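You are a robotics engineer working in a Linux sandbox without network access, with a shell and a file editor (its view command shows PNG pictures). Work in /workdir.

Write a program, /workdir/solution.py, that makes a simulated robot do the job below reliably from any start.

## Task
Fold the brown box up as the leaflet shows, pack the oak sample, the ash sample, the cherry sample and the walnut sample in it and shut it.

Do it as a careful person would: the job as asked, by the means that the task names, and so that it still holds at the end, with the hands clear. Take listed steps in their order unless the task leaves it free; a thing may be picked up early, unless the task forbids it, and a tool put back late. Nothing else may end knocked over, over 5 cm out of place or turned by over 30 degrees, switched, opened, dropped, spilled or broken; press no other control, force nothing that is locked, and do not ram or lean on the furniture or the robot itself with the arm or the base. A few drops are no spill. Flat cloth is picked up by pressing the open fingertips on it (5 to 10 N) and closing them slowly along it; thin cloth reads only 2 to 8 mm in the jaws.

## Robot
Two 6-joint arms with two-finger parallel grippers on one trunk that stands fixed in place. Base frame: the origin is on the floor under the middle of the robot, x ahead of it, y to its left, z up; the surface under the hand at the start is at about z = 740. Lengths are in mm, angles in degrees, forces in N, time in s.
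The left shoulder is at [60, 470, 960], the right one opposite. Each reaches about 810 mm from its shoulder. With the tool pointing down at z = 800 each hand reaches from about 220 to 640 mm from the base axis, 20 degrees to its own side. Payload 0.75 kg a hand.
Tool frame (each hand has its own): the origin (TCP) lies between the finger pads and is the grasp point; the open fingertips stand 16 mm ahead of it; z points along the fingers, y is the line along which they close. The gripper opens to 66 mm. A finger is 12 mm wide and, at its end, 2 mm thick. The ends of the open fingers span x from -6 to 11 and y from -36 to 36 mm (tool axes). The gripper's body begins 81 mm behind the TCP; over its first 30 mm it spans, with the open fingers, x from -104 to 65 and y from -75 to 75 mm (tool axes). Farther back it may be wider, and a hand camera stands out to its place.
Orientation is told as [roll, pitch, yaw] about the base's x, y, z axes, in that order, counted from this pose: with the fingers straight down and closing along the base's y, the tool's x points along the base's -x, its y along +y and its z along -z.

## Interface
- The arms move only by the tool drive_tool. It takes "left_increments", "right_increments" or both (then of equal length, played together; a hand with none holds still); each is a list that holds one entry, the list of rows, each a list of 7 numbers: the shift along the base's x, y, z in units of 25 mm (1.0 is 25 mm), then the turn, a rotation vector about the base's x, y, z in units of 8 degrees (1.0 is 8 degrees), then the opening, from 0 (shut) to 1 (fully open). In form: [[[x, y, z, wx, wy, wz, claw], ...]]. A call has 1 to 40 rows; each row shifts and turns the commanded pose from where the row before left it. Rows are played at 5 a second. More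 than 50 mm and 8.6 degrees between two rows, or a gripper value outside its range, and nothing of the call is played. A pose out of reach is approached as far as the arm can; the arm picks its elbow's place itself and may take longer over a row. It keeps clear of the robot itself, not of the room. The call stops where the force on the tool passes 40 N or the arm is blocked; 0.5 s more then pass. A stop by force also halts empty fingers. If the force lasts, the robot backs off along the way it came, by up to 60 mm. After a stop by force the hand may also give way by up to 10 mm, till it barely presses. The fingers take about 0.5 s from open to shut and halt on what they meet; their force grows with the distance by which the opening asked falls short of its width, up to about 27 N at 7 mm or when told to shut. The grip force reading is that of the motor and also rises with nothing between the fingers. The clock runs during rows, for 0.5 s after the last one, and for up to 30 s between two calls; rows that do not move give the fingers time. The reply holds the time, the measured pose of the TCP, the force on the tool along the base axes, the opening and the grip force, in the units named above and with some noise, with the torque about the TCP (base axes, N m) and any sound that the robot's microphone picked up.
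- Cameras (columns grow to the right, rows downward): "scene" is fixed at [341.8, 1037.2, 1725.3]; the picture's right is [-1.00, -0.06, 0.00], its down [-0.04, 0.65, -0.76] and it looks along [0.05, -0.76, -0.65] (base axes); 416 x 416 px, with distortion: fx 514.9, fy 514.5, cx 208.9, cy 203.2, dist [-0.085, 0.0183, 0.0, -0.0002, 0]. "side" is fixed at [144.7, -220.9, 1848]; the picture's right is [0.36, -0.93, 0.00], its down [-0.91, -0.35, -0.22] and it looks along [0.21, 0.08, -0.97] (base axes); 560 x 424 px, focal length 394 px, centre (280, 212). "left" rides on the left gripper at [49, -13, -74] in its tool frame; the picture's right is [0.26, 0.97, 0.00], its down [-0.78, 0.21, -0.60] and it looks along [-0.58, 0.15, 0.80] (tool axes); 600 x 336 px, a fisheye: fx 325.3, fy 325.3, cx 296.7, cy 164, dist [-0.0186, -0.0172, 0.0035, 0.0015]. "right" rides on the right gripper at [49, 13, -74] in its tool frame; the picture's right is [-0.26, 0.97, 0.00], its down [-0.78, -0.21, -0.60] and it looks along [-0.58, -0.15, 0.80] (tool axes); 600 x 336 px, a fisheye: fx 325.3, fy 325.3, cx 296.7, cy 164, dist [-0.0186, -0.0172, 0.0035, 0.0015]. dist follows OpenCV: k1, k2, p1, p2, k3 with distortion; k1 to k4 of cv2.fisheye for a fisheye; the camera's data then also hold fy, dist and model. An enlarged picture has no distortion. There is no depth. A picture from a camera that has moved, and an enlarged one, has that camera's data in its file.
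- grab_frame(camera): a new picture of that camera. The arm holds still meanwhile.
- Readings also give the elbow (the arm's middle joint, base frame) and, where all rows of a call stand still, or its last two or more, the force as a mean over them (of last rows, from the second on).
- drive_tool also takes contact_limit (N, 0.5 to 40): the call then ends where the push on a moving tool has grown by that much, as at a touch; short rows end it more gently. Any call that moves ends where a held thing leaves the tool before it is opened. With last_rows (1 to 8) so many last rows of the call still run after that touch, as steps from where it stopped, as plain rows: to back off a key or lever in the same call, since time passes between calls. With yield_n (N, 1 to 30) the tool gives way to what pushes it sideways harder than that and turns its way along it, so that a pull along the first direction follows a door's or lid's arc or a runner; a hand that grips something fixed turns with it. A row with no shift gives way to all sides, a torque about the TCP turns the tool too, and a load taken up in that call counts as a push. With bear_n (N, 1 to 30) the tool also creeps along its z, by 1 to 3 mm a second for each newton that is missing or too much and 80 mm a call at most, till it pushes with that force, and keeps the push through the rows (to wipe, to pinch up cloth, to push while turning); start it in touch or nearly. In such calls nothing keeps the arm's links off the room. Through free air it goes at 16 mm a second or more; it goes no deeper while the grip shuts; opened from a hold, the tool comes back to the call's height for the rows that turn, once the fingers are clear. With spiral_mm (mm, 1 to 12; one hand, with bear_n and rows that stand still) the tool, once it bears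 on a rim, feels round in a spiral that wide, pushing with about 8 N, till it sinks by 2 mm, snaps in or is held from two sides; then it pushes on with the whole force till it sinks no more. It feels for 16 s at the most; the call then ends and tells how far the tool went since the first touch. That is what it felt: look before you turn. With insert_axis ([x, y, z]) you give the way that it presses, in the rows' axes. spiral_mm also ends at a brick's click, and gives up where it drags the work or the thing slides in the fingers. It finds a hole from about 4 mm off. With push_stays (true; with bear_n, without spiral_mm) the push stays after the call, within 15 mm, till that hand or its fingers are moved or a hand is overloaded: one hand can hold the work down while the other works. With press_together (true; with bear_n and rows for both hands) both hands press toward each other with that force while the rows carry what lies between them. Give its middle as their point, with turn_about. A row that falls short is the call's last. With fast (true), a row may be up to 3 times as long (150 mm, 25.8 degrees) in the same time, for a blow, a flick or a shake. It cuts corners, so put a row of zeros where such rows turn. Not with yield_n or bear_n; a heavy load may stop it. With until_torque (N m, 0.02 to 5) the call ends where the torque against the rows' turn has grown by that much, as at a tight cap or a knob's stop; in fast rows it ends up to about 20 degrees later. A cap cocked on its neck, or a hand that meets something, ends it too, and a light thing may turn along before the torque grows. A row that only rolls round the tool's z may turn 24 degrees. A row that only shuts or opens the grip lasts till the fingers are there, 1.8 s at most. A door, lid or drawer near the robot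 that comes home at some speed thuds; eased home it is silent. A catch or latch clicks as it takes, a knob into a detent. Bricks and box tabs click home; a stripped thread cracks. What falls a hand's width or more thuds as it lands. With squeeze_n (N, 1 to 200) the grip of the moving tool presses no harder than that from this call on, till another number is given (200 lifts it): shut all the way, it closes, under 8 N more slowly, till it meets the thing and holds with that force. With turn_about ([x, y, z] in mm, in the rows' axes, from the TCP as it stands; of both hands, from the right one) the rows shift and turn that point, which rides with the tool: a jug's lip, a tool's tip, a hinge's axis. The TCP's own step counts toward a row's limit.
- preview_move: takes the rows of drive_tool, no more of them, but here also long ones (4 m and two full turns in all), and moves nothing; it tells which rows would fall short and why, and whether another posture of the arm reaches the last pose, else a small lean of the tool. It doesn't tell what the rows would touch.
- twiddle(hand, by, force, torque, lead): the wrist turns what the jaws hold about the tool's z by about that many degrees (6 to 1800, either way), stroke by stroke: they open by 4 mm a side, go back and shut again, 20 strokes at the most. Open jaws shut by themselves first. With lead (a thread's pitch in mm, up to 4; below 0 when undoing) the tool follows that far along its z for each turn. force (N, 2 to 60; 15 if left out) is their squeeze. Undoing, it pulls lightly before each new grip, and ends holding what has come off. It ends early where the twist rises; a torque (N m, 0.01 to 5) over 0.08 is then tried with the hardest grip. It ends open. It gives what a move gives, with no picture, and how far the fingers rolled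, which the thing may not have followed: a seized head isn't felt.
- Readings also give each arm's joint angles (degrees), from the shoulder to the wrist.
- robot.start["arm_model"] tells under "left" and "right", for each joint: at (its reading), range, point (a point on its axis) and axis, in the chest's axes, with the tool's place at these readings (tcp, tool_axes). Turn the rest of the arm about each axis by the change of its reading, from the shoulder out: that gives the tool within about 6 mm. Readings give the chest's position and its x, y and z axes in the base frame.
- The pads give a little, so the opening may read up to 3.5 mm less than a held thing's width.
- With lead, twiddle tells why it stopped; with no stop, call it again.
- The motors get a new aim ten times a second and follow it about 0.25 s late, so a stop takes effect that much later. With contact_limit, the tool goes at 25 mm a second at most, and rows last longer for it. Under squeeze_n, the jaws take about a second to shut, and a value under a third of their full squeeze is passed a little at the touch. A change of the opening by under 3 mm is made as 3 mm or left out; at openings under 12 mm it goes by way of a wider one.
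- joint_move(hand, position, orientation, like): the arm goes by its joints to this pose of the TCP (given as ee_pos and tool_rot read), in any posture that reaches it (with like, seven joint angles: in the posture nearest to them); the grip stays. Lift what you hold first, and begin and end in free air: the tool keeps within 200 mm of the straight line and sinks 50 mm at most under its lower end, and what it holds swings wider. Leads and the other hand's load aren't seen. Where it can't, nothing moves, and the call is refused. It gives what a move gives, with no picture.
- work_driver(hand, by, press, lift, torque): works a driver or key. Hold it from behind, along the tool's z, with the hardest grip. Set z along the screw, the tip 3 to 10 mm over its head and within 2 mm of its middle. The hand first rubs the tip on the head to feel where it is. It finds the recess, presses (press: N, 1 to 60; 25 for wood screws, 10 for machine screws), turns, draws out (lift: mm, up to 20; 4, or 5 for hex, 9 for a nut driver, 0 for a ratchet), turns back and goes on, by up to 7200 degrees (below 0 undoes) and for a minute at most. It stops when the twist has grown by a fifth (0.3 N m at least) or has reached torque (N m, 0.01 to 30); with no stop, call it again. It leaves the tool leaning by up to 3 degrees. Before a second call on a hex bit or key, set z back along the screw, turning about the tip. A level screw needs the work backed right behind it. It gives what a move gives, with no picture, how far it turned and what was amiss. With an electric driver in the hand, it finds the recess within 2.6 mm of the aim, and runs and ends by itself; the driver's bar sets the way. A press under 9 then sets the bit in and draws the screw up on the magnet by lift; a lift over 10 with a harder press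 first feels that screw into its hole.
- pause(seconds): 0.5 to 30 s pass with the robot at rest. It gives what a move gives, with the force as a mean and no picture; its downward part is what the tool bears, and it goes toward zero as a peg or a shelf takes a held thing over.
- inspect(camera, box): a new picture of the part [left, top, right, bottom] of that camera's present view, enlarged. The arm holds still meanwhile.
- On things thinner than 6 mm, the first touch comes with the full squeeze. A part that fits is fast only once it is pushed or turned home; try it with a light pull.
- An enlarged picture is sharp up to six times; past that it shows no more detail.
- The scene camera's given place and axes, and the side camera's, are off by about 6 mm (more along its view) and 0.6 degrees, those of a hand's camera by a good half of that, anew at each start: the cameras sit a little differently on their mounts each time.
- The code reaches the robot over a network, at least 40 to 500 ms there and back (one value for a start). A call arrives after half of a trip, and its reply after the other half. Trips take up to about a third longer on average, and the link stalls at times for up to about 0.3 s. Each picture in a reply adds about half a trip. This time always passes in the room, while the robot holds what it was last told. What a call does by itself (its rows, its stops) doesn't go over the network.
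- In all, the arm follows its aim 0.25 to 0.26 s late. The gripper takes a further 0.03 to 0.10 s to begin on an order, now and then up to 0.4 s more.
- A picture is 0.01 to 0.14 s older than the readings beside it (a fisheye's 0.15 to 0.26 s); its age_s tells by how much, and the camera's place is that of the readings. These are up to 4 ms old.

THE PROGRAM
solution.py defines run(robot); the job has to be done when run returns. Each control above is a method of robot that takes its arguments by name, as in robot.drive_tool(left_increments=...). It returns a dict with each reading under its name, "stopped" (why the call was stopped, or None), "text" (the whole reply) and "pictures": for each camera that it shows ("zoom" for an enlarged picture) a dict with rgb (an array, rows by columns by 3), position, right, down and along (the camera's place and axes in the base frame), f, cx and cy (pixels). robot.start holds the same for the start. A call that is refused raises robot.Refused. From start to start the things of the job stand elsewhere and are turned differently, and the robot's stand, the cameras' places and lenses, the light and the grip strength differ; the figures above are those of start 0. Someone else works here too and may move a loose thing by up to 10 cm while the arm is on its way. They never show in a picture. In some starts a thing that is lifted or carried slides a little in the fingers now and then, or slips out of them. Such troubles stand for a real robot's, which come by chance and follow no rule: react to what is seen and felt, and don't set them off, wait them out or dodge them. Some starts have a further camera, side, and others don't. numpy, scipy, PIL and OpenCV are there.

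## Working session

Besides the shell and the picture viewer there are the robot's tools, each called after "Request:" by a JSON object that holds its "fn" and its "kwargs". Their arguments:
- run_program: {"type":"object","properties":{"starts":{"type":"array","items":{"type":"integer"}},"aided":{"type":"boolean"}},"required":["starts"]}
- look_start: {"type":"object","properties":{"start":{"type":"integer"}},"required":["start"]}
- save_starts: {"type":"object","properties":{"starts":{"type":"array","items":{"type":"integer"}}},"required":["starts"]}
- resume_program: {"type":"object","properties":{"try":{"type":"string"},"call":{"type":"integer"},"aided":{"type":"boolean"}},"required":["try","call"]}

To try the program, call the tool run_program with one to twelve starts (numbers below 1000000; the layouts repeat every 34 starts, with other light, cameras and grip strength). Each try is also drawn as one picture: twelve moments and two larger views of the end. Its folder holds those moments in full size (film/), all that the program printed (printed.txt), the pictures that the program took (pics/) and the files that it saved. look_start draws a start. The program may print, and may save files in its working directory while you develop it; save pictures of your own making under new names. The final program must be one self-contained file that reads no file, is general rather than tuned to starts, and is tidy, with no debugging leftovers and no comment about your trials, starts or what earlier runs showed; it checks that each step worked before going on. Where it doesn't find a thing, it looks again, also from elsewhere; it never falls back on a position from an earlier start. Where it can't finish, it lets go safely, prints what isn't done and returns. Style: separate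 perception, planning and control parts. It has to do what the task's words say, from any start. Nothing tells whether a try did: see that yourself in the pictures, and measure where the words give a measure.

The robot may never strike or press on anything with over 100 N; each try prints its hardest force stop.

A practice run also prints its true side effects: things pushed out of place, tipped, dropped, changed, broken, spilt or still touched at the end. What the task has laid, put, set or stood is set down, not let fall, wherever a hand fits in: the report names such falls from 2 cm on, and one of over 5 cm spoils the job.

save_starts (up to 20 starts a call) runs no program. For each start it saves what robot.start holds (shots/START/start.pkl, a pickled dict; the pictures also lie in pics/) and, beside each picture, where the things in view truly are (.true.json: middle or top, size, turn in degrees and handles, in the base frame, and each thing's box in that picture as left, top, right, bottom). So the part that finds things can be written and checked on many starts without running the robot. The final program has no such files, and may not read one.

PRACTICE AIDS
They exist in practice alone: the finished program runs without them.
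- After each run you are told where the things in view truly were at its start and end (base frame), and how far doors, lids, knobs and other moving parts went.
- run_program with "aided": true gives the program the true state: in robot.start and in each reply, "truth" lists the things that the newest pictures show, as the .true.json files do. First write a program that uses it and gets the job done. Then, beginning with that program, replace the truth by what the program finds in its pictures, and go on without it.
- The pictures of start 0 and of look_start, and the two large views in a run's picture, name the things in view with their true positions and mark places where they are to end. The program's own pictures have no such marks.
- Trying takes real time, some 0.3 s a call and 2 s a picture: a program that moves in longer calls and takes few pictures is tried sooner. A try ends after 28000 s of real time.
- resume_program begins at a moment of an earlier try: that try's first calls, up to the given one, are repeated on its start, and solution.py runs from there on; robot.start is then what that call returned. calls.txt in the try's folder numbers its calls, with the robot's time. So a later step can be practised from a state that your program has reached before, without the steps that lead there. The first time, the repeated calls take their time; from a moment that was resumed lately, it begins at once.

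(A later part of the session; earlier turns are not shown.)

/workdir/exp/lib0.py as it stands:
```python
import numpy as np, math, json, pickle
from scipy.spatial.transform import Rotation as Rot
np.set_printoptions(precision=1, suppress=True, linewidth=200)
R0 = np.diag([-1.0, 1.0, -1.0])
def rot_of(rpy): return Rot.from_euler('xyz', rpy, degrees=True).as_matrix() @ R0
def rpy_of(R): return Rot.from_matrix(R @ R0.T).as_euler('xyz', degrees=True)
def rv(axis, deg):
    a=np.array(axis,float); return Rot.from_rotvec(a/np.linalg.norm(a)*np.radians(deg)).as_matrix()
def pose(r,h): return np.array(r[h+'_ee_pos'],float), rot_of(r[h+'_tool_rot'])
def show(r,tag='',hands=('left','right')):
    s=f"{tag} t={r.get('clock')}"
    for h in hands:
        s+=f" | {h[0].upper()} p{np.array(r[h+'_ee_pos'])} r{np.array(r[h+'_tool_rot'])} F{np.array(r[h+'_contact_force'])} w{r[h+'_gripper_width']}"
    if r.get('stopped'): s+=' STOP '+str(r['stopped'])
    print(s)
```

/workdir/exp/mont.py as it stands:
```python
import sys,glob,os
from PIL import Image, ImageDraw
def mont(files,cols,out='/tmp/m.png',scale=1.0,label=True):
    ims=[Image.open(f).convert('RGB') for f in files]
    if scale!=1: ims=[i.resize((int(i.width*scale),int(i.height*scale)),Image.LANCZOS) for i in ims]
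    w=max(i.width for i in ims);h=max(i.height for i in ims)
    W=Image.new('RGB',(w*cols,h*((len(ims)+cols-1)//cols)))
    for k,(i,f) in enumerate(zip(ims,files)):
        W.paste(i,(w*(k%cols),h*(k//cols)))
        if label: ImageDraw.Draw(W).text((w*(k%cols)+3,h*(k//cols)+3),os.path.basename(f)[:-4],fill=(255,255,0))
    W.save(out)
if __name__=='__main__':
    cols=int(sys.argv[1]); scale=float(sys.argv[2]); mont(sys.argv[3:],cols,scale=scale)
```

View /tmp/m.png

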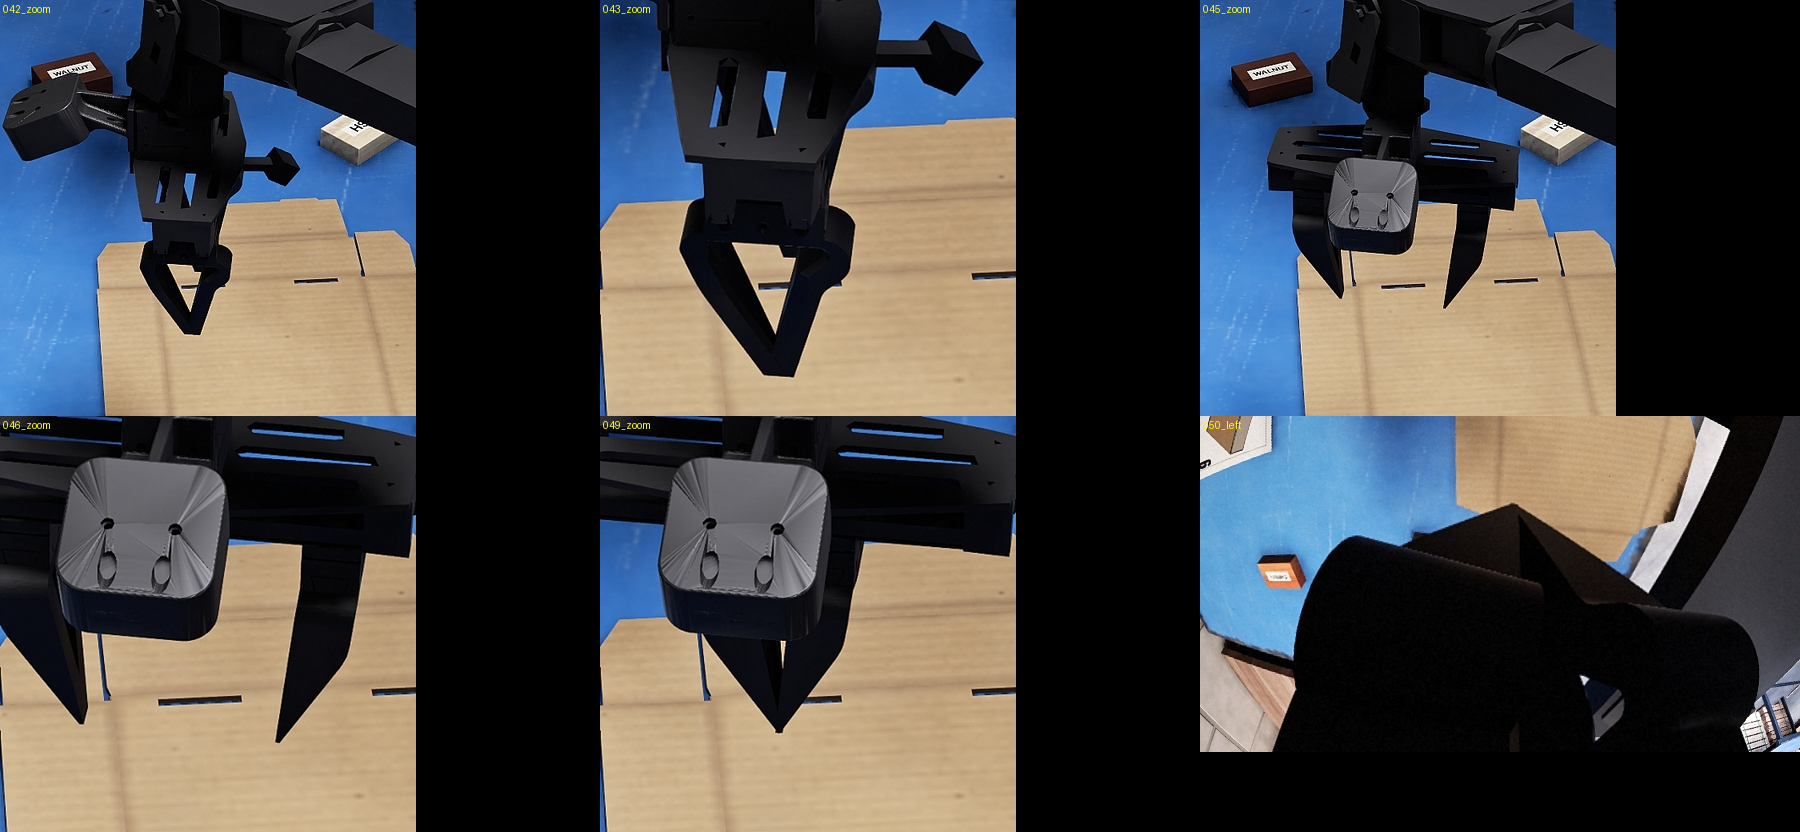

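```bash
cd /workdir; cat >> exp/lib0.py <<'E'

SH={'left':np.array([60,470,960.]),'right':np.array([60,-470,960.])}
L1=math.hypot(300,60); A1=math.degrees(math.atan2(60,300)); L2=300.; L3=200.
def ik(h,p,R):
    """joint angles q1,q2,q4,q5,q6,q7 as read"""
    sg=1 if h=='right' else -1
    W=p-L3*R[:,2]-SH[h]
    az=math.atan2(W[1],W[0]); r=math.hypot(W[0],W[1]); d=math.hypot(r,W[2])
    if d>L1+L2-0.5: return None
    el=math.atan2(W[2],r); a=math.acos((L1*L1+d*d-L2*L2)/(2*L1*d)); b=math.acos((L2*L2+d*d-L1*L1)/(2*L2*d))
    q2=90-math.degrees(el+a)-A1; pit=-math.degrees(el-b); q4=pit+90-q2
    F=rv([0,0,1],math.degrees(az))@rv([0,1,0],pit)
    M=F.T@R@np.array([[0,0,1],[0,1,0],[-1,0,0.]]).T
    a5,a6,a7=Rot.from_matrix(M).as_euler('XYX',degrees=True)
    return np.array([sg*math.degrees(az),q2,q4,sg*a5,a6,sg*a7])
def frame(z,y):
    z=np.array(z,float); z/=np.linalg.norm(z); y=np.array(y,float); y=y-z*(y@z); y/=np.linalg.norm(y)
    return np.c_[np.cross(y,z),y,z]
class Bot:
    def __init__(s,robot,cmd=None):
        s.robot=robot; s.r=robot.start; s.cams={}
        s.cmd=cmd or {h:[*pose(s.r,h),s.r[h+'_gripper_width']/66] for h in SH}
    def dump(s,tag=''):
        print('CMD',tag,json.dumps({h:[np.round(c[0],2).tolist(),np.round(rpy_of(c[1]),3).tolist(),round(c[2],3)] for h,c in s.cmd.items()}))
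    def load(s,txt):
        s.cmd={h:[np.array(c[0]),rot_of(c[1]),c[2]] for h,c in json.loads(txt).items()}
    def rows(s,h,wps,step,ang):
        p,R,g=s.cmd[h]; out=[]
        for wp in wps:
            p1=np.array(wp[0],float) if wp[0] is not None else p
            R1=wp[1] if len(wp)>1 and wp[1] is not None else R
            g1=wp[2] if len(wp)>2 and wp[2] is not None else g
            w=Rot.from_matrix(R1@R.T).as_rotvec(degrees=True)
            n=max(1,math.ceil(np.linalg.norm(p1-p)/step-1e-9),math.ceil(np.linalg.norm(w)/ang-1e-9))
            for i in range(n): out.append([*((p1-p)/n/25),*(w/n/8),float(np.clip(g+(g1-g)*(i+1)/n,0,1))])
            p,R,g=p1,R1,g1
        return [[float(x) for x in row] for row in out],[p,R,g]
    def move(s,left=None,right=None,step=30,ang=8,hold=0,**k):
        plan={h:s.rows(h,w,step,ang) for h,w in (('left',left),('right',right)) if w}
        n=max(len(v[0]) for v in plan.values())+hold
        for h,(rows,end) in plan.items():
            rows+= [[0,0,0,0,0,0,end[2]]]*(n-len(rows)); s.cmd[h]=end
        for i in range(0,n,40):
            s.r=s.robot.drive_tool(**{h+'_increments':[v[0][i:i+40]] for h,v in plan.items()},**k)
            if s.r['stopped']:
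                print('stopped:',s.r['stopped'])
                for h in plan: s.cmd[h][:2]=pose(s.r,h)
                break
        return s.r
    def go(s,h,p=None,R=None,g=None,**k): return s.move(**{h:[(p,R,g)]},**k)
    def settle(s,h,p,R,n=2,gain=0.8):
        for i in range(n):
            q,Q=pose(s.r,h)
            w=Rot.from_matrix(R@Q.T).as_rotvec()
            s.go(h,s.cmd[h][0]+gain*(p-q),Rot.from_rotvec(gain*w).as_matrix()@s.cmd[h][1],hold=1)
    def zoom(s,cam,P,half):
        c=s.cams[cam]
        d=np.array(P)-c['position']; z=d@c['along']; u=c['cx']+c['f']*d@c['right']/z; v=c['cy']+c['f']*d@c['down']/z
        hh=half*c['f']/z; H,W=c['rgb'].shape[:2]; hw=hh*W/H
        u=np.clip(u,hw,W-hw); v=np.clip(v,hh,H-hh)
        r=s.robot.inspect(camera=cam,box=[float(x) for x in (u-hw,v-hh,u+hw,v+hh)]); s.last=r
        return r['pictures']['zoom']
    def getcams(s):
        for cam in ('scene','side'):
            s.cams[cam]=s.robot.start['pictures'][cam] if cam in s.robot.start['pictures'] else s.robot.grab_frame(camera=cam)['pictures'][cam]
def angles(r):
    return ' '.join(f"{''.join(w[0] for w in t['name'].split()[2:])}={t['now']:.0f}" for t in r.get('truth',[]) if 'now' in t)+' '+' '.join(f"box{t['centre']} {t['yaw']} tilt{t.get('tilt')}" for t in r.get('truth',[]) if t['name']=='brown box')
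E
cat > /tmp/t.py <<'E'
exec(open('exp/lib0.py').read())
d=pickle.load(open('shots/0/start.pkl','rb'))
for h in SH: print(ik(h,*pose(d,h)),d[h+'_joint angles'])
E
python3 /tmp/t.py
cat > exp/e2.py <<'E'
def run(robot):
    b=Bot(robot); b.getcams()
    b.go('right',[300,-480,1050])
    cam=b.cams['side']
    P=np.array([420,60,930.])
    ray=P-cam['position']; ray/=np.linalg.norm(ray)
    z=np.array([0.75,-0.65,0]); z-=ray*(z@ray); z/=np.linalg.norm(z)
    for name,y in (('x',np.cross(z,ray)),('y',ray),('y',-ray)):
        R=frame(z,y)
        print(name,R,ik('left',P,R))
    R=frame(z,np.cross(z,ray))
    for k in range(2):
        Rk=R@rv([0,0,1],90*k)
        b.go('left',P,Rk,1); b.settle('left',P,Rk); show(b.r); print(b.r['left_joint angles'],ik('left',*pose(b.r,'left')))
        out=[]
        for g in (1,0):
            b.go('left',g=g,hold=2)
            out.append((pose(b.r,'left'),b.r['left_gripper_width'],b.zoom('side',P-z*30,75)))
        out.append((pose(b.r,'left'),b.r['left_gripper_width'],b.zoom('side',P-z*110,170)))
        pickle.dump(out,open(f'g{k}.pkl','wb'))
E
cat exp/lib0.py exp/e2.py > solution.py
```

```text
[44.5 23.  74.2  0.1 84.2 44.3] [44.5, 23.1, 0.0, 74.2, 0.1, 84.1, 44.3]
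[35.6 11.8 85.  -0.  84.4 35.4] [35.6, 11.8, 0.0, 85.0, 0.0, 84.3, 35.4]
```

Request:
{"fn": "run_program", "kwargs": {"starts": [0]}}

```text
start 0: the program ran to its end; ended at 20 s after 17 calls; force stops 0; side effects: none; picture: runs/005_start0/film.png
truly, at the start (base frame, mm): brown box middle [342.0, -49.0, 741.0], turned 9.0 degrees; oak sample middle [439.0, 334.0, 750.0], turned 92.0 degrees; brown box inside top [342.0, -47.0, 743.0], turned 9.0 degrees; ash sample middle [270.0, -350.0, 750.0], turned 50.0 degrees; cherry sample middle [660.0, 392.0, 750.0], turned 11.0 degrees; walnut sample middle [548.0, -415.0, 750.0], turned -151.0 degrees; brown box right lid wing middle [407.0, 195.0, 741.0], turned to 0.0 degrees (shut 90.0, open 0.0); brown box right back ear middle [435.0, 83.0, 741.0], turned to 0.0 degrees (shut 90.0, open 0.0); brown box lid middle [308.0, 177.0, 741.0], turned to 0.0 degrees (shut 90.0, open 0.0); brown box back wall middle [325.0, 66.0, 741.0], turned to -0.0 degrees (shut 90.0, open 0.0); brown box inner wall middle [369.0, -220.0, 741.0], turned to 0.0 degrees (shut 90.0, open 0.0); brown box wall top middle [365.0, -192.0, 741.0], turned to -0.0 degrees (shut 90.0, open 0.0); brown box front wall middle [360.0, -164.0, 741.0], turned to -0.0 degrees (shut 90.0, open 0.0); brown box right front ear middle [471.0, -148.0, 741.0], turned to -0.0 degrees (shut 90.0, open 0.0); brown box lid flap middle [291.0, 282.0, 741.0], turned to 0.0 degrees (shut 90.0, open 0.0); brown box right side middle [453.0, -32.0, 741.0], turned to 0.0 degrees (shut 90.0, open 0.0)
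truly, at the end (base frame, mm): brown box middle [342.0, -49.0, 741.0], turned 9.0 degrees; oak sample middle [439.0, 334.0, 750.0], turned 92.0 degrees; brown box inside top [342.0, -47.0, 743.0], turned 9.0 degrees; ash sample middle [270.0, -350.0, 750.0], turned 50.0 degrees; cherry sample middle [660.0, 392.0, 750.0], turned 11.0 degrees; walnut sample middle [548.0, -415.0, 750.0], turned -151.0 degrees; brown box right back ear middle [435.0, 83.0, 741.0], turned to 0.0 degrees (shut 90.0, open 0.0); brown box right side middle [453.0, -32.0, 741.0], turned to 0.0 degrees (shut 90.0, open 0.0); brown box back wall middle [325.0, 66.0, 741.0], turned to -0.0 degrees (shut 90.0, open 0.0); brown box right lid wing middle [407.0, 195.0, 741.0], turned to 0.0 degrees (shut 90.0, open 0.0); brown box lid middle [308.0, 177.0, 741.0], turned to 0.0 degrees (shut 90.0, open 0.0); brown box left back ear middle [214.0, 49.0, 741.0], turned to 0.0 degrees (shut 90.0, open 0.0); brown box right front ear middle [471.0, -148.0, 741.0], turned to -0.0 degrees (shut 90.0, open 0.0); brown box left side middle [232.0, -66.0, 741.0], turned to 0.0 degrees (shut 90.0, open 0.0); brown box front wall middle [360.0, -164.0, 741.0], turned to -0.0 degrees (shut 90.0, open 0.0); brown box left lid wing middle [207.0, 164.0, 741.0], turned to 0.0 degrees (shut 90.0, open 0.0)
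truly, parts that move: brown box right lid wing turns from 90 (shut) to 0 (open) degrees: 0 at the start, 0 to 0 on the way, 0 at the end; brown box right back ear turns from 90 (shut) to 0 (open) degrees: 0 at the start, 0 to 0 on the way, 0 at the end; brown box lid turns from 90 (shut) to 0 (open) degrees: 0 at the start, 0 to 0 on the way, 0 at the end; brown box back wall turns from 90 (shut) to 0 (open) degrees: -0 at the start, -0 to -0 on the way, -0 at the end; brown box inner wall turns from 90 (shut) to 0 (open) degrees: 0 at the start, 0 to 0 on the way, 0 at the end; brown box wall top turns from 90 (shut) to 0 (open) degrees: -0 at the start, -0 to -0 on the way, -0 at the end; brown box front wall turns from 90 (shut) to 0 (open) degrees: -0 at the start, -0 to -0 on the way, -0 at the end; brown box right front ear turns from 90 (shut) to 0 (open) degrees: -0 at the start, -0 to -0 on the way, -0 at the end
x [[ 0.3  0.6  0.7]
 [ 0.3  0.7 -0.7]
 [-0.9  0.4  0. ]] [  52.9   30.4  120.8 -167.2   63.1  150.7]
y [[-0.6  0.3  0.7]
 [-0.7  0.3 -0.7]
 [-0.4 -0.9  0. ]] [  52.9   30.4  120.8 -167.2   63.1 -119.3]
y [[ 0.6 -0.3  0.7]
 [ 0.7 -0.3 -0.7]
 [ 0.4  0.9  0. ]] [  52.9   30.4  120.8 -167.2   63.1   60.7]
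 t=8.1 | L p[421.3  60.8 929.5] r[  93.2  -67.  -134.5] F[-1.8  3.3  2.1] w66.0 | R p[ 300.6 -478.6 1053.5] r[0.  0.8 0.1] F[2.9 0.3 0.7] w66.0
[52.6, 30.6, 0.0, 120.6, -167.5, 63.0, 151.0] [  52.6   30.5  120.7 -167.6   63.1  151.1]
 t=16.7 | L p[420.4  60.7 934.4] r[  91.5   23.1 -130.7] F[ 0.4 -0.7  1.4] w66.0 | R p[ 299.9 -478.7 1053.1] r[0.  0.9 0.1] F[2.2 0.3 0.6] w66.0
[52.9, 29.8, 0.0, 120.7, -166.9, 62.6, 60.5] [  52.8   29.7  120.9 -167.    62.6   60.5]
```

```bash
cd /workdir; d=$(ls -d runs/* | tail -1); ls $d; python3 exp/mont.py 3 1 $d/pics/*zoom.png
```

```text
calls.txt
film
film.png
g0.pkl
g1.pkl
pics
printed.txt
solution.py
```

View /tmp/m.png

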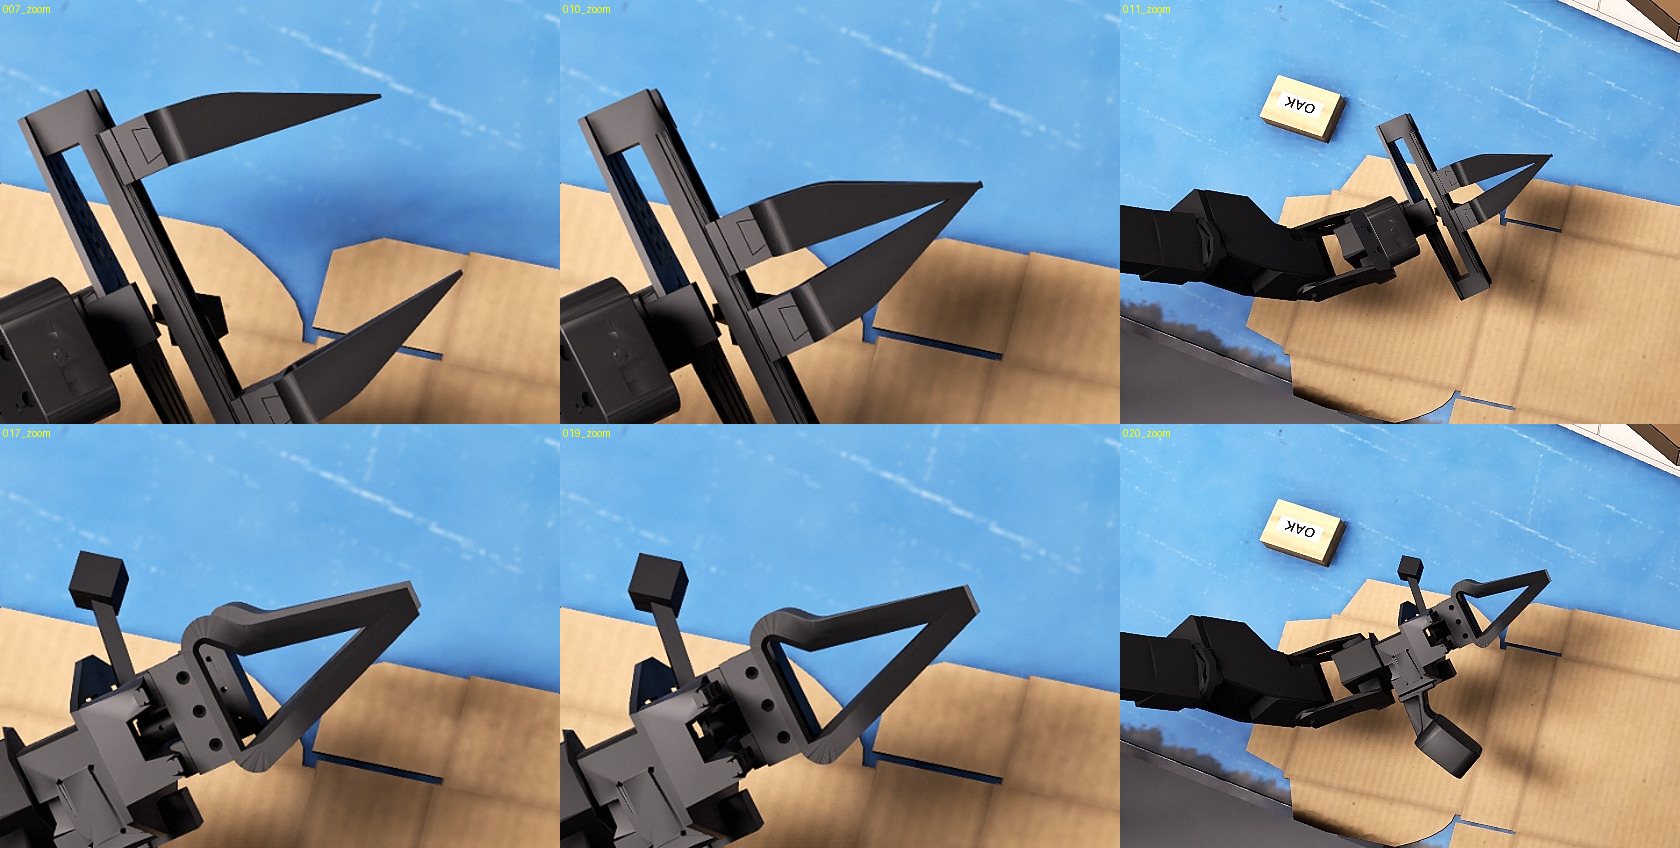

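```bash
cd /workdir; cat > /tmp/t.py <<'E'
exec(open('exp/lib0.py').read())
import cv2
outs=[]
for k,idx,zr,ur,S in ((0,0,(-110,30),(-70,70),4),(1,1,(-110,30),(-70,70),4),(0,2,(-250,30),(-140,140),2),(1,2,(-250,30),(-160,120),2)):
    (p,R),w,c=pickle.load(open(f'runs/005_start0/g{k}.pkl','rb'))[idx]
    ax=R[:,1] if k==0 else R[:,0]
    Z,U=np.meshgrid(np.arange(zr[0],zr[1],1/S),np.arange(ur[0],ur[1],1/S))
    P=p+Z[...,None]*R[:,2]+U[...,None]*ax-c['position']
    z=P@c['along']; u=c['cx']+c['f']*(P@c['right'])/z; v=c['cy']+c['f']*(P@c['down'])/z
    im=cv2.remap(c['rgb'],u.astype('f4')-.5,v.astype('f4')-.5,cv2.INTER_LINEAR)
    im=(255*(im/255.)**0.7).astype('u1')
    st=40//S*1
    for zz in range(zr[0],zr[1],st):
        x=int((zz-zr[0])*S); cv2.line(im,(x,0),(x,559),(255,255,0) if zz else (255,0,0),1) if zz%(2*st)==0 or S==2 else None
        cv2.putText(im,str(zz),(x+1,10),0,0.33,(255,0,0))
    for uu in range(ur[0],ur[1],st):
        y=int((uu-ur[0])*S); cv2.line(im,(0,y),(559,y),(255,255,0) if uu else (255,0,0),1) if uu%(2*st)==0 or S==2 else None
        cv2.putText(im,str(uu),(1,y+3),0,0.33,(255,0,0))
    outs.append(im)
cv2.imwrite('/tmp/m.png',np.vstack([np.hstack(outs[:2]),np.hstack(outs[2:])])[...,::-1])
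E
python3 /tmp/t.py
```

```text
(no output)
```

View /tmp/m.png

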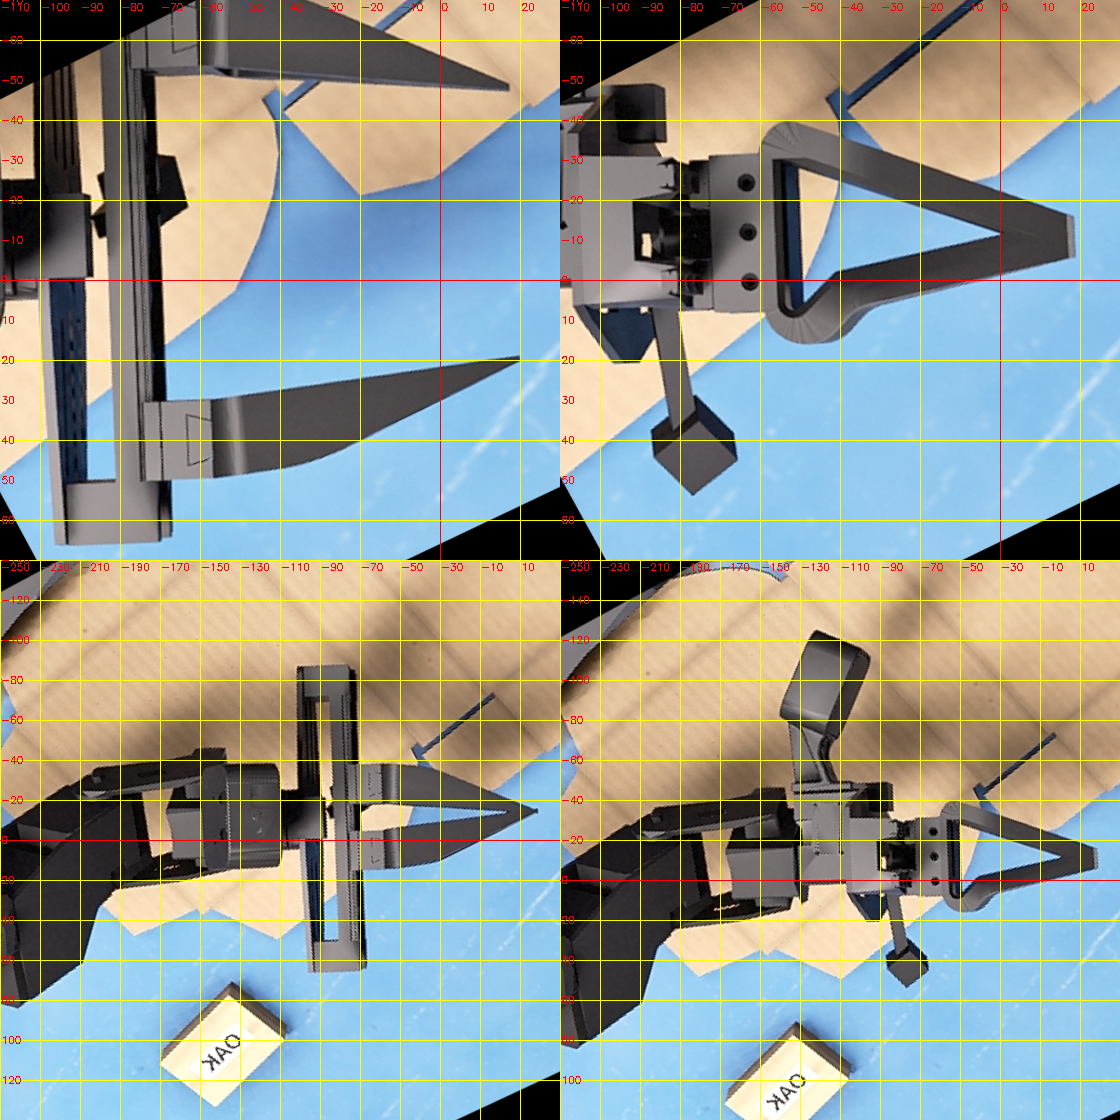

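```bash
cd /workdir; cat >> exp/lib0.py <<'E'
class Box:
    def __init__(s,r):
        t=[t for t in r['truth'] if t['name']=='brown box'][0]
        s.c=np.array([t['centre'][0],t['centre'][1],740.]); s.R=rv([0,0,1],t['yaw'])
    def P(s,x,y,z): return s.c+s.R@np.array([x,y,z],float)
    def inv(s,p): return s.R.T@(p-s.c)
    def F(s,z,y): return s.R@frame(z,y)
def tcp_for(tip,R,side=0,w=66): return tip-R@np.array([0,side*w/2,16.5])
def tip_of(r,h,side=0):
    p,R=pose(r,h); return p+R@np.array([0,side*r[h+'_gripper_width']/2,16.5])
def tn(d): return math.tan(math.radians(d))
E
cat > exp/e3.py <<'E'
def run(robot):
    b=Bot(robot); b.getcams(); B=Box(robot.start)
    RL=B.F([0,-tn(25),-1],[1,0,0]); RR=B.F([-tn(15),tn(25),-1],[-1,0,0])
    print(RL[:,0],RR[:,0],ik('left',tcp_for(B.P(0,70,3),RL),RL),ik('right',tcp_for(B.P(150,-50,0),RR,-1),RR))
    b.move(left=[(tcp_for(B.P(0,70,25),RL),RL,0.6)],right=[(tcp_for(B.P(155,-50,25),RR,-1),RR,1)],hold=1)
    b.settle('left',tcp_for(B.P(0,70,20),RL),RL,1); b.settle('right',tcp_for(B.P(155,-50,20),RR,-1),RR,1)
    def st(tag): print(tag,'t',b.r['clock'],'L',B.inv(tip_of(b.r,'left')),np.array(b.r['left_contact_force']),'R',B.inv(tip_of(b.r,'right',-1)),'cmd',B.inv(b.cmd['right'][0]+b.cmd['right'][1]@[0,-33,16.5]),B.R.T@b.r['right_contact_force'],angles(b.r))
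    st('above')
    for i in range(10):
        b.go('left',b.cmd['left'][0]-[0,0,5],hold=1); st('Ldown')
    for i in range(8):
        b.go('right',b.cmd['right'][0]-[0,0,4],hold=1); st('Rdown')
    b.zoom('scene',B.P(100,-20,20),120)
    robot.grab_frame(camera='right')
    b.dump()
    for i in range(9):
        b.go('right',b.cmd['right'][0]+B.R@[-3,0,0],hold=1); st('Rin')
    b.zoom('scene',B.P(100,-20,20),120)
    robot.grab_frame(camera='right')
    b.dump()
    for i in range(10):
        b.go('right',b.cmd['right'][0]+B.R@[-1,0,4],hold=1); st('Rup')
    b.zoom('scene',B.P(100,-20,20),120)
    robot.grab_frame(camera='right')
    b.dump()
E
cat exp/lib0.py exp/e3.py > solution.py
cat > last.sh <<'E'
d=$(ls -d /workdir/runs/* | tail -1); echo $d
E
chmod +x last.sh
```

```text
(no output)
```

Request:
{"fn": "run_program", "kwargs": {"starts": [0], "aided": true}}

```text
start 0: the program ran to its end; ended at 46 s after 46 calls; force stops 1, the hardest at 40 N; side effects: sample box is still touched; picture: runs/006_start0/film.png
truly, at the start (base frame, mm): brown box middle [342.0, -49.0, 741.0], turned 9.0 degrees; oak sample middle [439.0, 334.0, 750.0], turned 92.0 degrees; brown box inside top [342.0, -47.0, 743.0], turned 9.0 degrees; ash sample middle [270.0, -350.0, 750.0], turned 50.0 degrees; cherry sample middle [660.0, 392.0, 750.0], turned 11.0 degrees; walnut sample middle [548.0, -415.0, 750.0], turned -151.0 degrees; brown box right lid wing middle [407.0, 195.0, 741.0], turned to 0.0 degrees (shut 90.0, open 0.0); brown box right back ear middle [435.0, 83.0, 741.0], turned to 0.0 degrees (shut 90.0, open 0.0); brown box lid middle [308.0, 177.0, 741.0], turned to 0.0 degrees (shut 90.0, open 0.0); brown box back wall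 middle [325.0, 66.0, 741.0], turned to -0.0 degrees (shut 90.0, open 0.0); brown box inner wall middle [369.0, -220.0, 741.0], turned to 0.0 degrees (shut 90.0, open 0.0); brown box wall top middle [365.0, -192.0, 741.0], turned to -0.0 degrees (shut 90.0, open 0.0); brown box front wall middle [360.0, -164.0, 741.0], turned to -0.0 degrees (shut 90.0, open 0.0); brown box right front ear middle [471.0, -148.0, 741.0], turned to -0.0 degrees (shut 90.0, open 0.0); brown box lid flap middle [291.0, 282.0, 741.0], turned to 0.0 degrees (shut 90.0, open 0.0); brown box right side middle [453.0, -32.0, 741.0], turned to 0.0 degrees (shut 90.0, open 0.0)
truly, at the end (base frame, mm): brown box middle [338.0, -70.0, 741.0], turned 3.0 degrees; oak sample middle [439.0, 334.0, 750.0], turned 92.0 degrees; brown box inside top [338.0, -68.0, 743.0], turned 3.0 degrees; ash sample middle [270.0, -350.0, 750.0], turned 50.0 degrees; cherry sample middle [660.0, 392.0, 750.0], turned 11.0 degrees; walnut sample middle [548.0, -415.0, 750.0], turned -151.0 degrees; brown box back wall middle [331.0, 47.0, 741.0], turned to 0.0 degrees (shut 90.0, open 0.0); brown box right side middle [449.0, -63.0, 742.0], turned to 0.0 degrees (shut 90.0, open 0.0); brown box right front ear middle [456.0, -181.0, 742.0], turned to -0.0 degrees (shut 90.0, open 0.0); brown box left back ear middle [220.0, 40.0, 742.0], turned to 0.5 degrees (shut 90.0, open 0.0); brown box right back ear middle [443.0, 53.0, 742.0], turned to 0.1 degrees (shut 90.0, open 0.0); brown box front wall middle [344.0, -186.0, 742.0], turned to 0.3 degrees (shut 90.0, open 0.0); brown box left side middle [226.0, -76.0, 742.0], turned to 0.1 degrees (shut 90.0, open 0.0); brown box lid middle [325.0, 158.0, 741.0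], turned to -0.0 degrees (shut 90.0, open 0.0); brown box wall top middle [346.0, -215.0, 742.0], turned to -0.0 degrees (shut 90.0, open 0.0); brown box inner wall middle [347.0, -243.0, 742.0], turned to -0.0 degrees (shut 90.0, open 0.0)
truly, parts that move: brown box right lid wing turns from 90 (shut) to 0 (open) degrees: 0 at the start, 0 to 0 on the way, 0 at the end; brown box right back ear turns from 90 (shut) to 0 (open) degrees: 0 at the start, 0 to 0.1 on the way, 0.1 at the end; brown box lid turns from 90 (shut) to 0 (open) degrees: 0 at the start, -0.5 to 0 on the way, -0 at the end; brown box back wall turns from 90 (shut) to 0 (open) degrees: -0 at the start, -0 to 0.4 on the way, 0 at the end; brown box inner wall turns from 90 (shut) to 0 (open) degrees: 0 at the start, 0 to 0 on the way, -0 at the end; brown box wall top turns from 90 (shut) to 0 (open) degrees: -0 at the start, -0 to -0 on the way, -0 at the end; brown box front wall turns from 90 (shut) to 0 (open) degrees: -0 at the start, -0 to 0.5 on the way, 0.3 at the end; brown box right front ear turns from 90 (shut) to 0 (open) degrees: -0 at the start, -0 to -0 on the way, -0 at the end
-0 box[350.0, -66.0, 741.0] 9.0 tilt0
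Rin t 34.2 L [ 4.5 55.  10.6] [ 0.7 -0.9  1.2] R [144.3 -55.6   1.7] cmd [131.5 -46.5  -7.7] [12.4  2.4  4.2] bw=0 rs=0 rfe=-0 lbe=0 rbe=0 fw=0 ls=0 wt=-0 l=-0 iw=-0 box[350.0, -66.0, 741.0] 9.0 tilt0
CMD  {"left": [[336.8, 13.5, 764.7], [0.6, -28.7, -80.9], 0.6], "right": [[452.44, -88.94, 753.06], [11.927, -25.051, 99.963], 1]}
Rup t 35.8 L [ 4.4 55.1 10.6] [ 0.  -0.3  0.1] R [138.7 -55.1   1.7] cmd [130.5 -46.5  -3.7] [8.3 1.2 3.5] bw=0 rs=0 rfe=-0 lbe=0 rbe=0 fw=0 ls=0 wt=-0 l=-0 iw=-0 box[348.0, -66.0, 741.0] 8.0 tilt0
Rup t 36.9 L [ 4.  55.1 10.7] [-1.  -0.3  0.5] R [131.3 -52.    1.4] cmd [129.5 -46.5   0.3] [7.1 2.9 3.1] bw=-0 rs=0 rfe=-0 lbe=0 rbe=0 fw=0 ls=0 l=0 wt=-0 iw=-0 box[342.0, -68.0, 741.0] 6.0 tilt0
Rup t 37.9 L [ 3.9 55.1 10.7] [-0.3 -0.8 -0.5] R [128.9 -53.    1.6] cmd [128.5 -46.5   4.3] [6.9 2.2 0.9] bw=0 rs=0 rfe=-0 lbe=0 rbe=0 fw=0 ls=0 l=-0 wt=-0 iw=-0 box[341.0, -69.0, 741.0] 5.0 tilt0
Rup t 38.9 L [ 3.9 55.1 10.7] [-0.9 -0.3  0.7] R [126.6 -53.8   1.4] cmd [127.5 -46.5   8.3] [ 5.6  2.7 -1.6] bw=0 rs=0 rfe=-0 lbe=0 rbe=0 fw=0 ls=0 l=-0 wt=-0 iw=-0 box[339.0, -69.0, 741.0] 4.0 tilt0
Rup t 40.0 L [ 3.8 55.1 10.7] [-1.  -0.6  0.8] R [125.1 -54.5   2.4] cmd [126.5 -46.5  12.3] [ 8.2  1.7 -3.9] bw=-0 rs=0 rfe=-0 lbe=0 rbe=0 fw=0 ls=0 l=-0 wt=-0 iw=-0 box[338.0, -70.0, 741.0] 3.0 tilt0
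Rup t 41.0 L [ 3.8 55.1 10.6] [-0.5 -0.7  1.3] R [121.  -52.9   5.7] cmd [125.5 -46.5  16.3] [ 7.2  2.7 -4.2] bw=0 rs=0 rfe=-0 lbe=0 rbe=0 fw=0 ls=0 l=-0 wt=-0 iw=-0 box[338.0, -70.0, 741.0] 3.0 tilt0
Rup t 42.0 L [ 3.7 55.1 10.7] [0.2 0.  0.6] R [121.  -52.8  10.2] cmd [124.5 -46.5  20.3] [ 7.3  3.6 -3.7] bw=0 rs=0 rfe=-0 lbe=0 rbe=0 fw=0 ls=0 l=-0 wt=-0 iw=-0 box[338.0, -70.0, 741.0] 3.0 tilt0
Rup t 43.1 L [ 3.7 55.1 10.7] [-0.1 -0.2 -0.5] R [119.7 -52.7  13.5] cmd [123.5 -46.5  24.3] [ 6.   2.7 -2.4] bw=0 rs=0 rfe=-0 lbe=0 rbe=0 fw=0 ls=0 l=-0 wt=-0 iw=-0 box[338.0, -70.0, 741.0] 3.0 tilt0
Rup t 44.1 L [ 3.7 55.1 10.7] [-0.2 -0.1  0.6] R [118.8 -53.1  18.2] cmd [122.5 -46.5  28.3] [ 7.1  3.2 -3. ] bw=0 rs=0 rfe=-0 lbe=0 rbe=0 ls=0 fw=0 l=-0 wt=-0 iw=-0 box[338.0, -70.0, 741.0] 3.0 tilt0
Rup t 45.1 L [ 3.7 55.1 10.7] [-0.2 -0.2  1.2] R [117.8 -53.3  21.7] cmd [121.5 -46.5  32.3] [ 6.1  2.7 -2.2] bw=0 rs=0 rfe=-0 lbe=0 rbe=0 fw=0 ls=0 l=-0 wt=-0 iw=-0 box[338.0, -70.0, 741.0] 3.0 tilt0
CMD  {"left": [[336.8, 13.5, 764.7], [0.6, -28.7, -80.9], 0.6], "right": [[442.57, -90.51, 793.06], [11.927, -25.051, 99.963], 1]}
```

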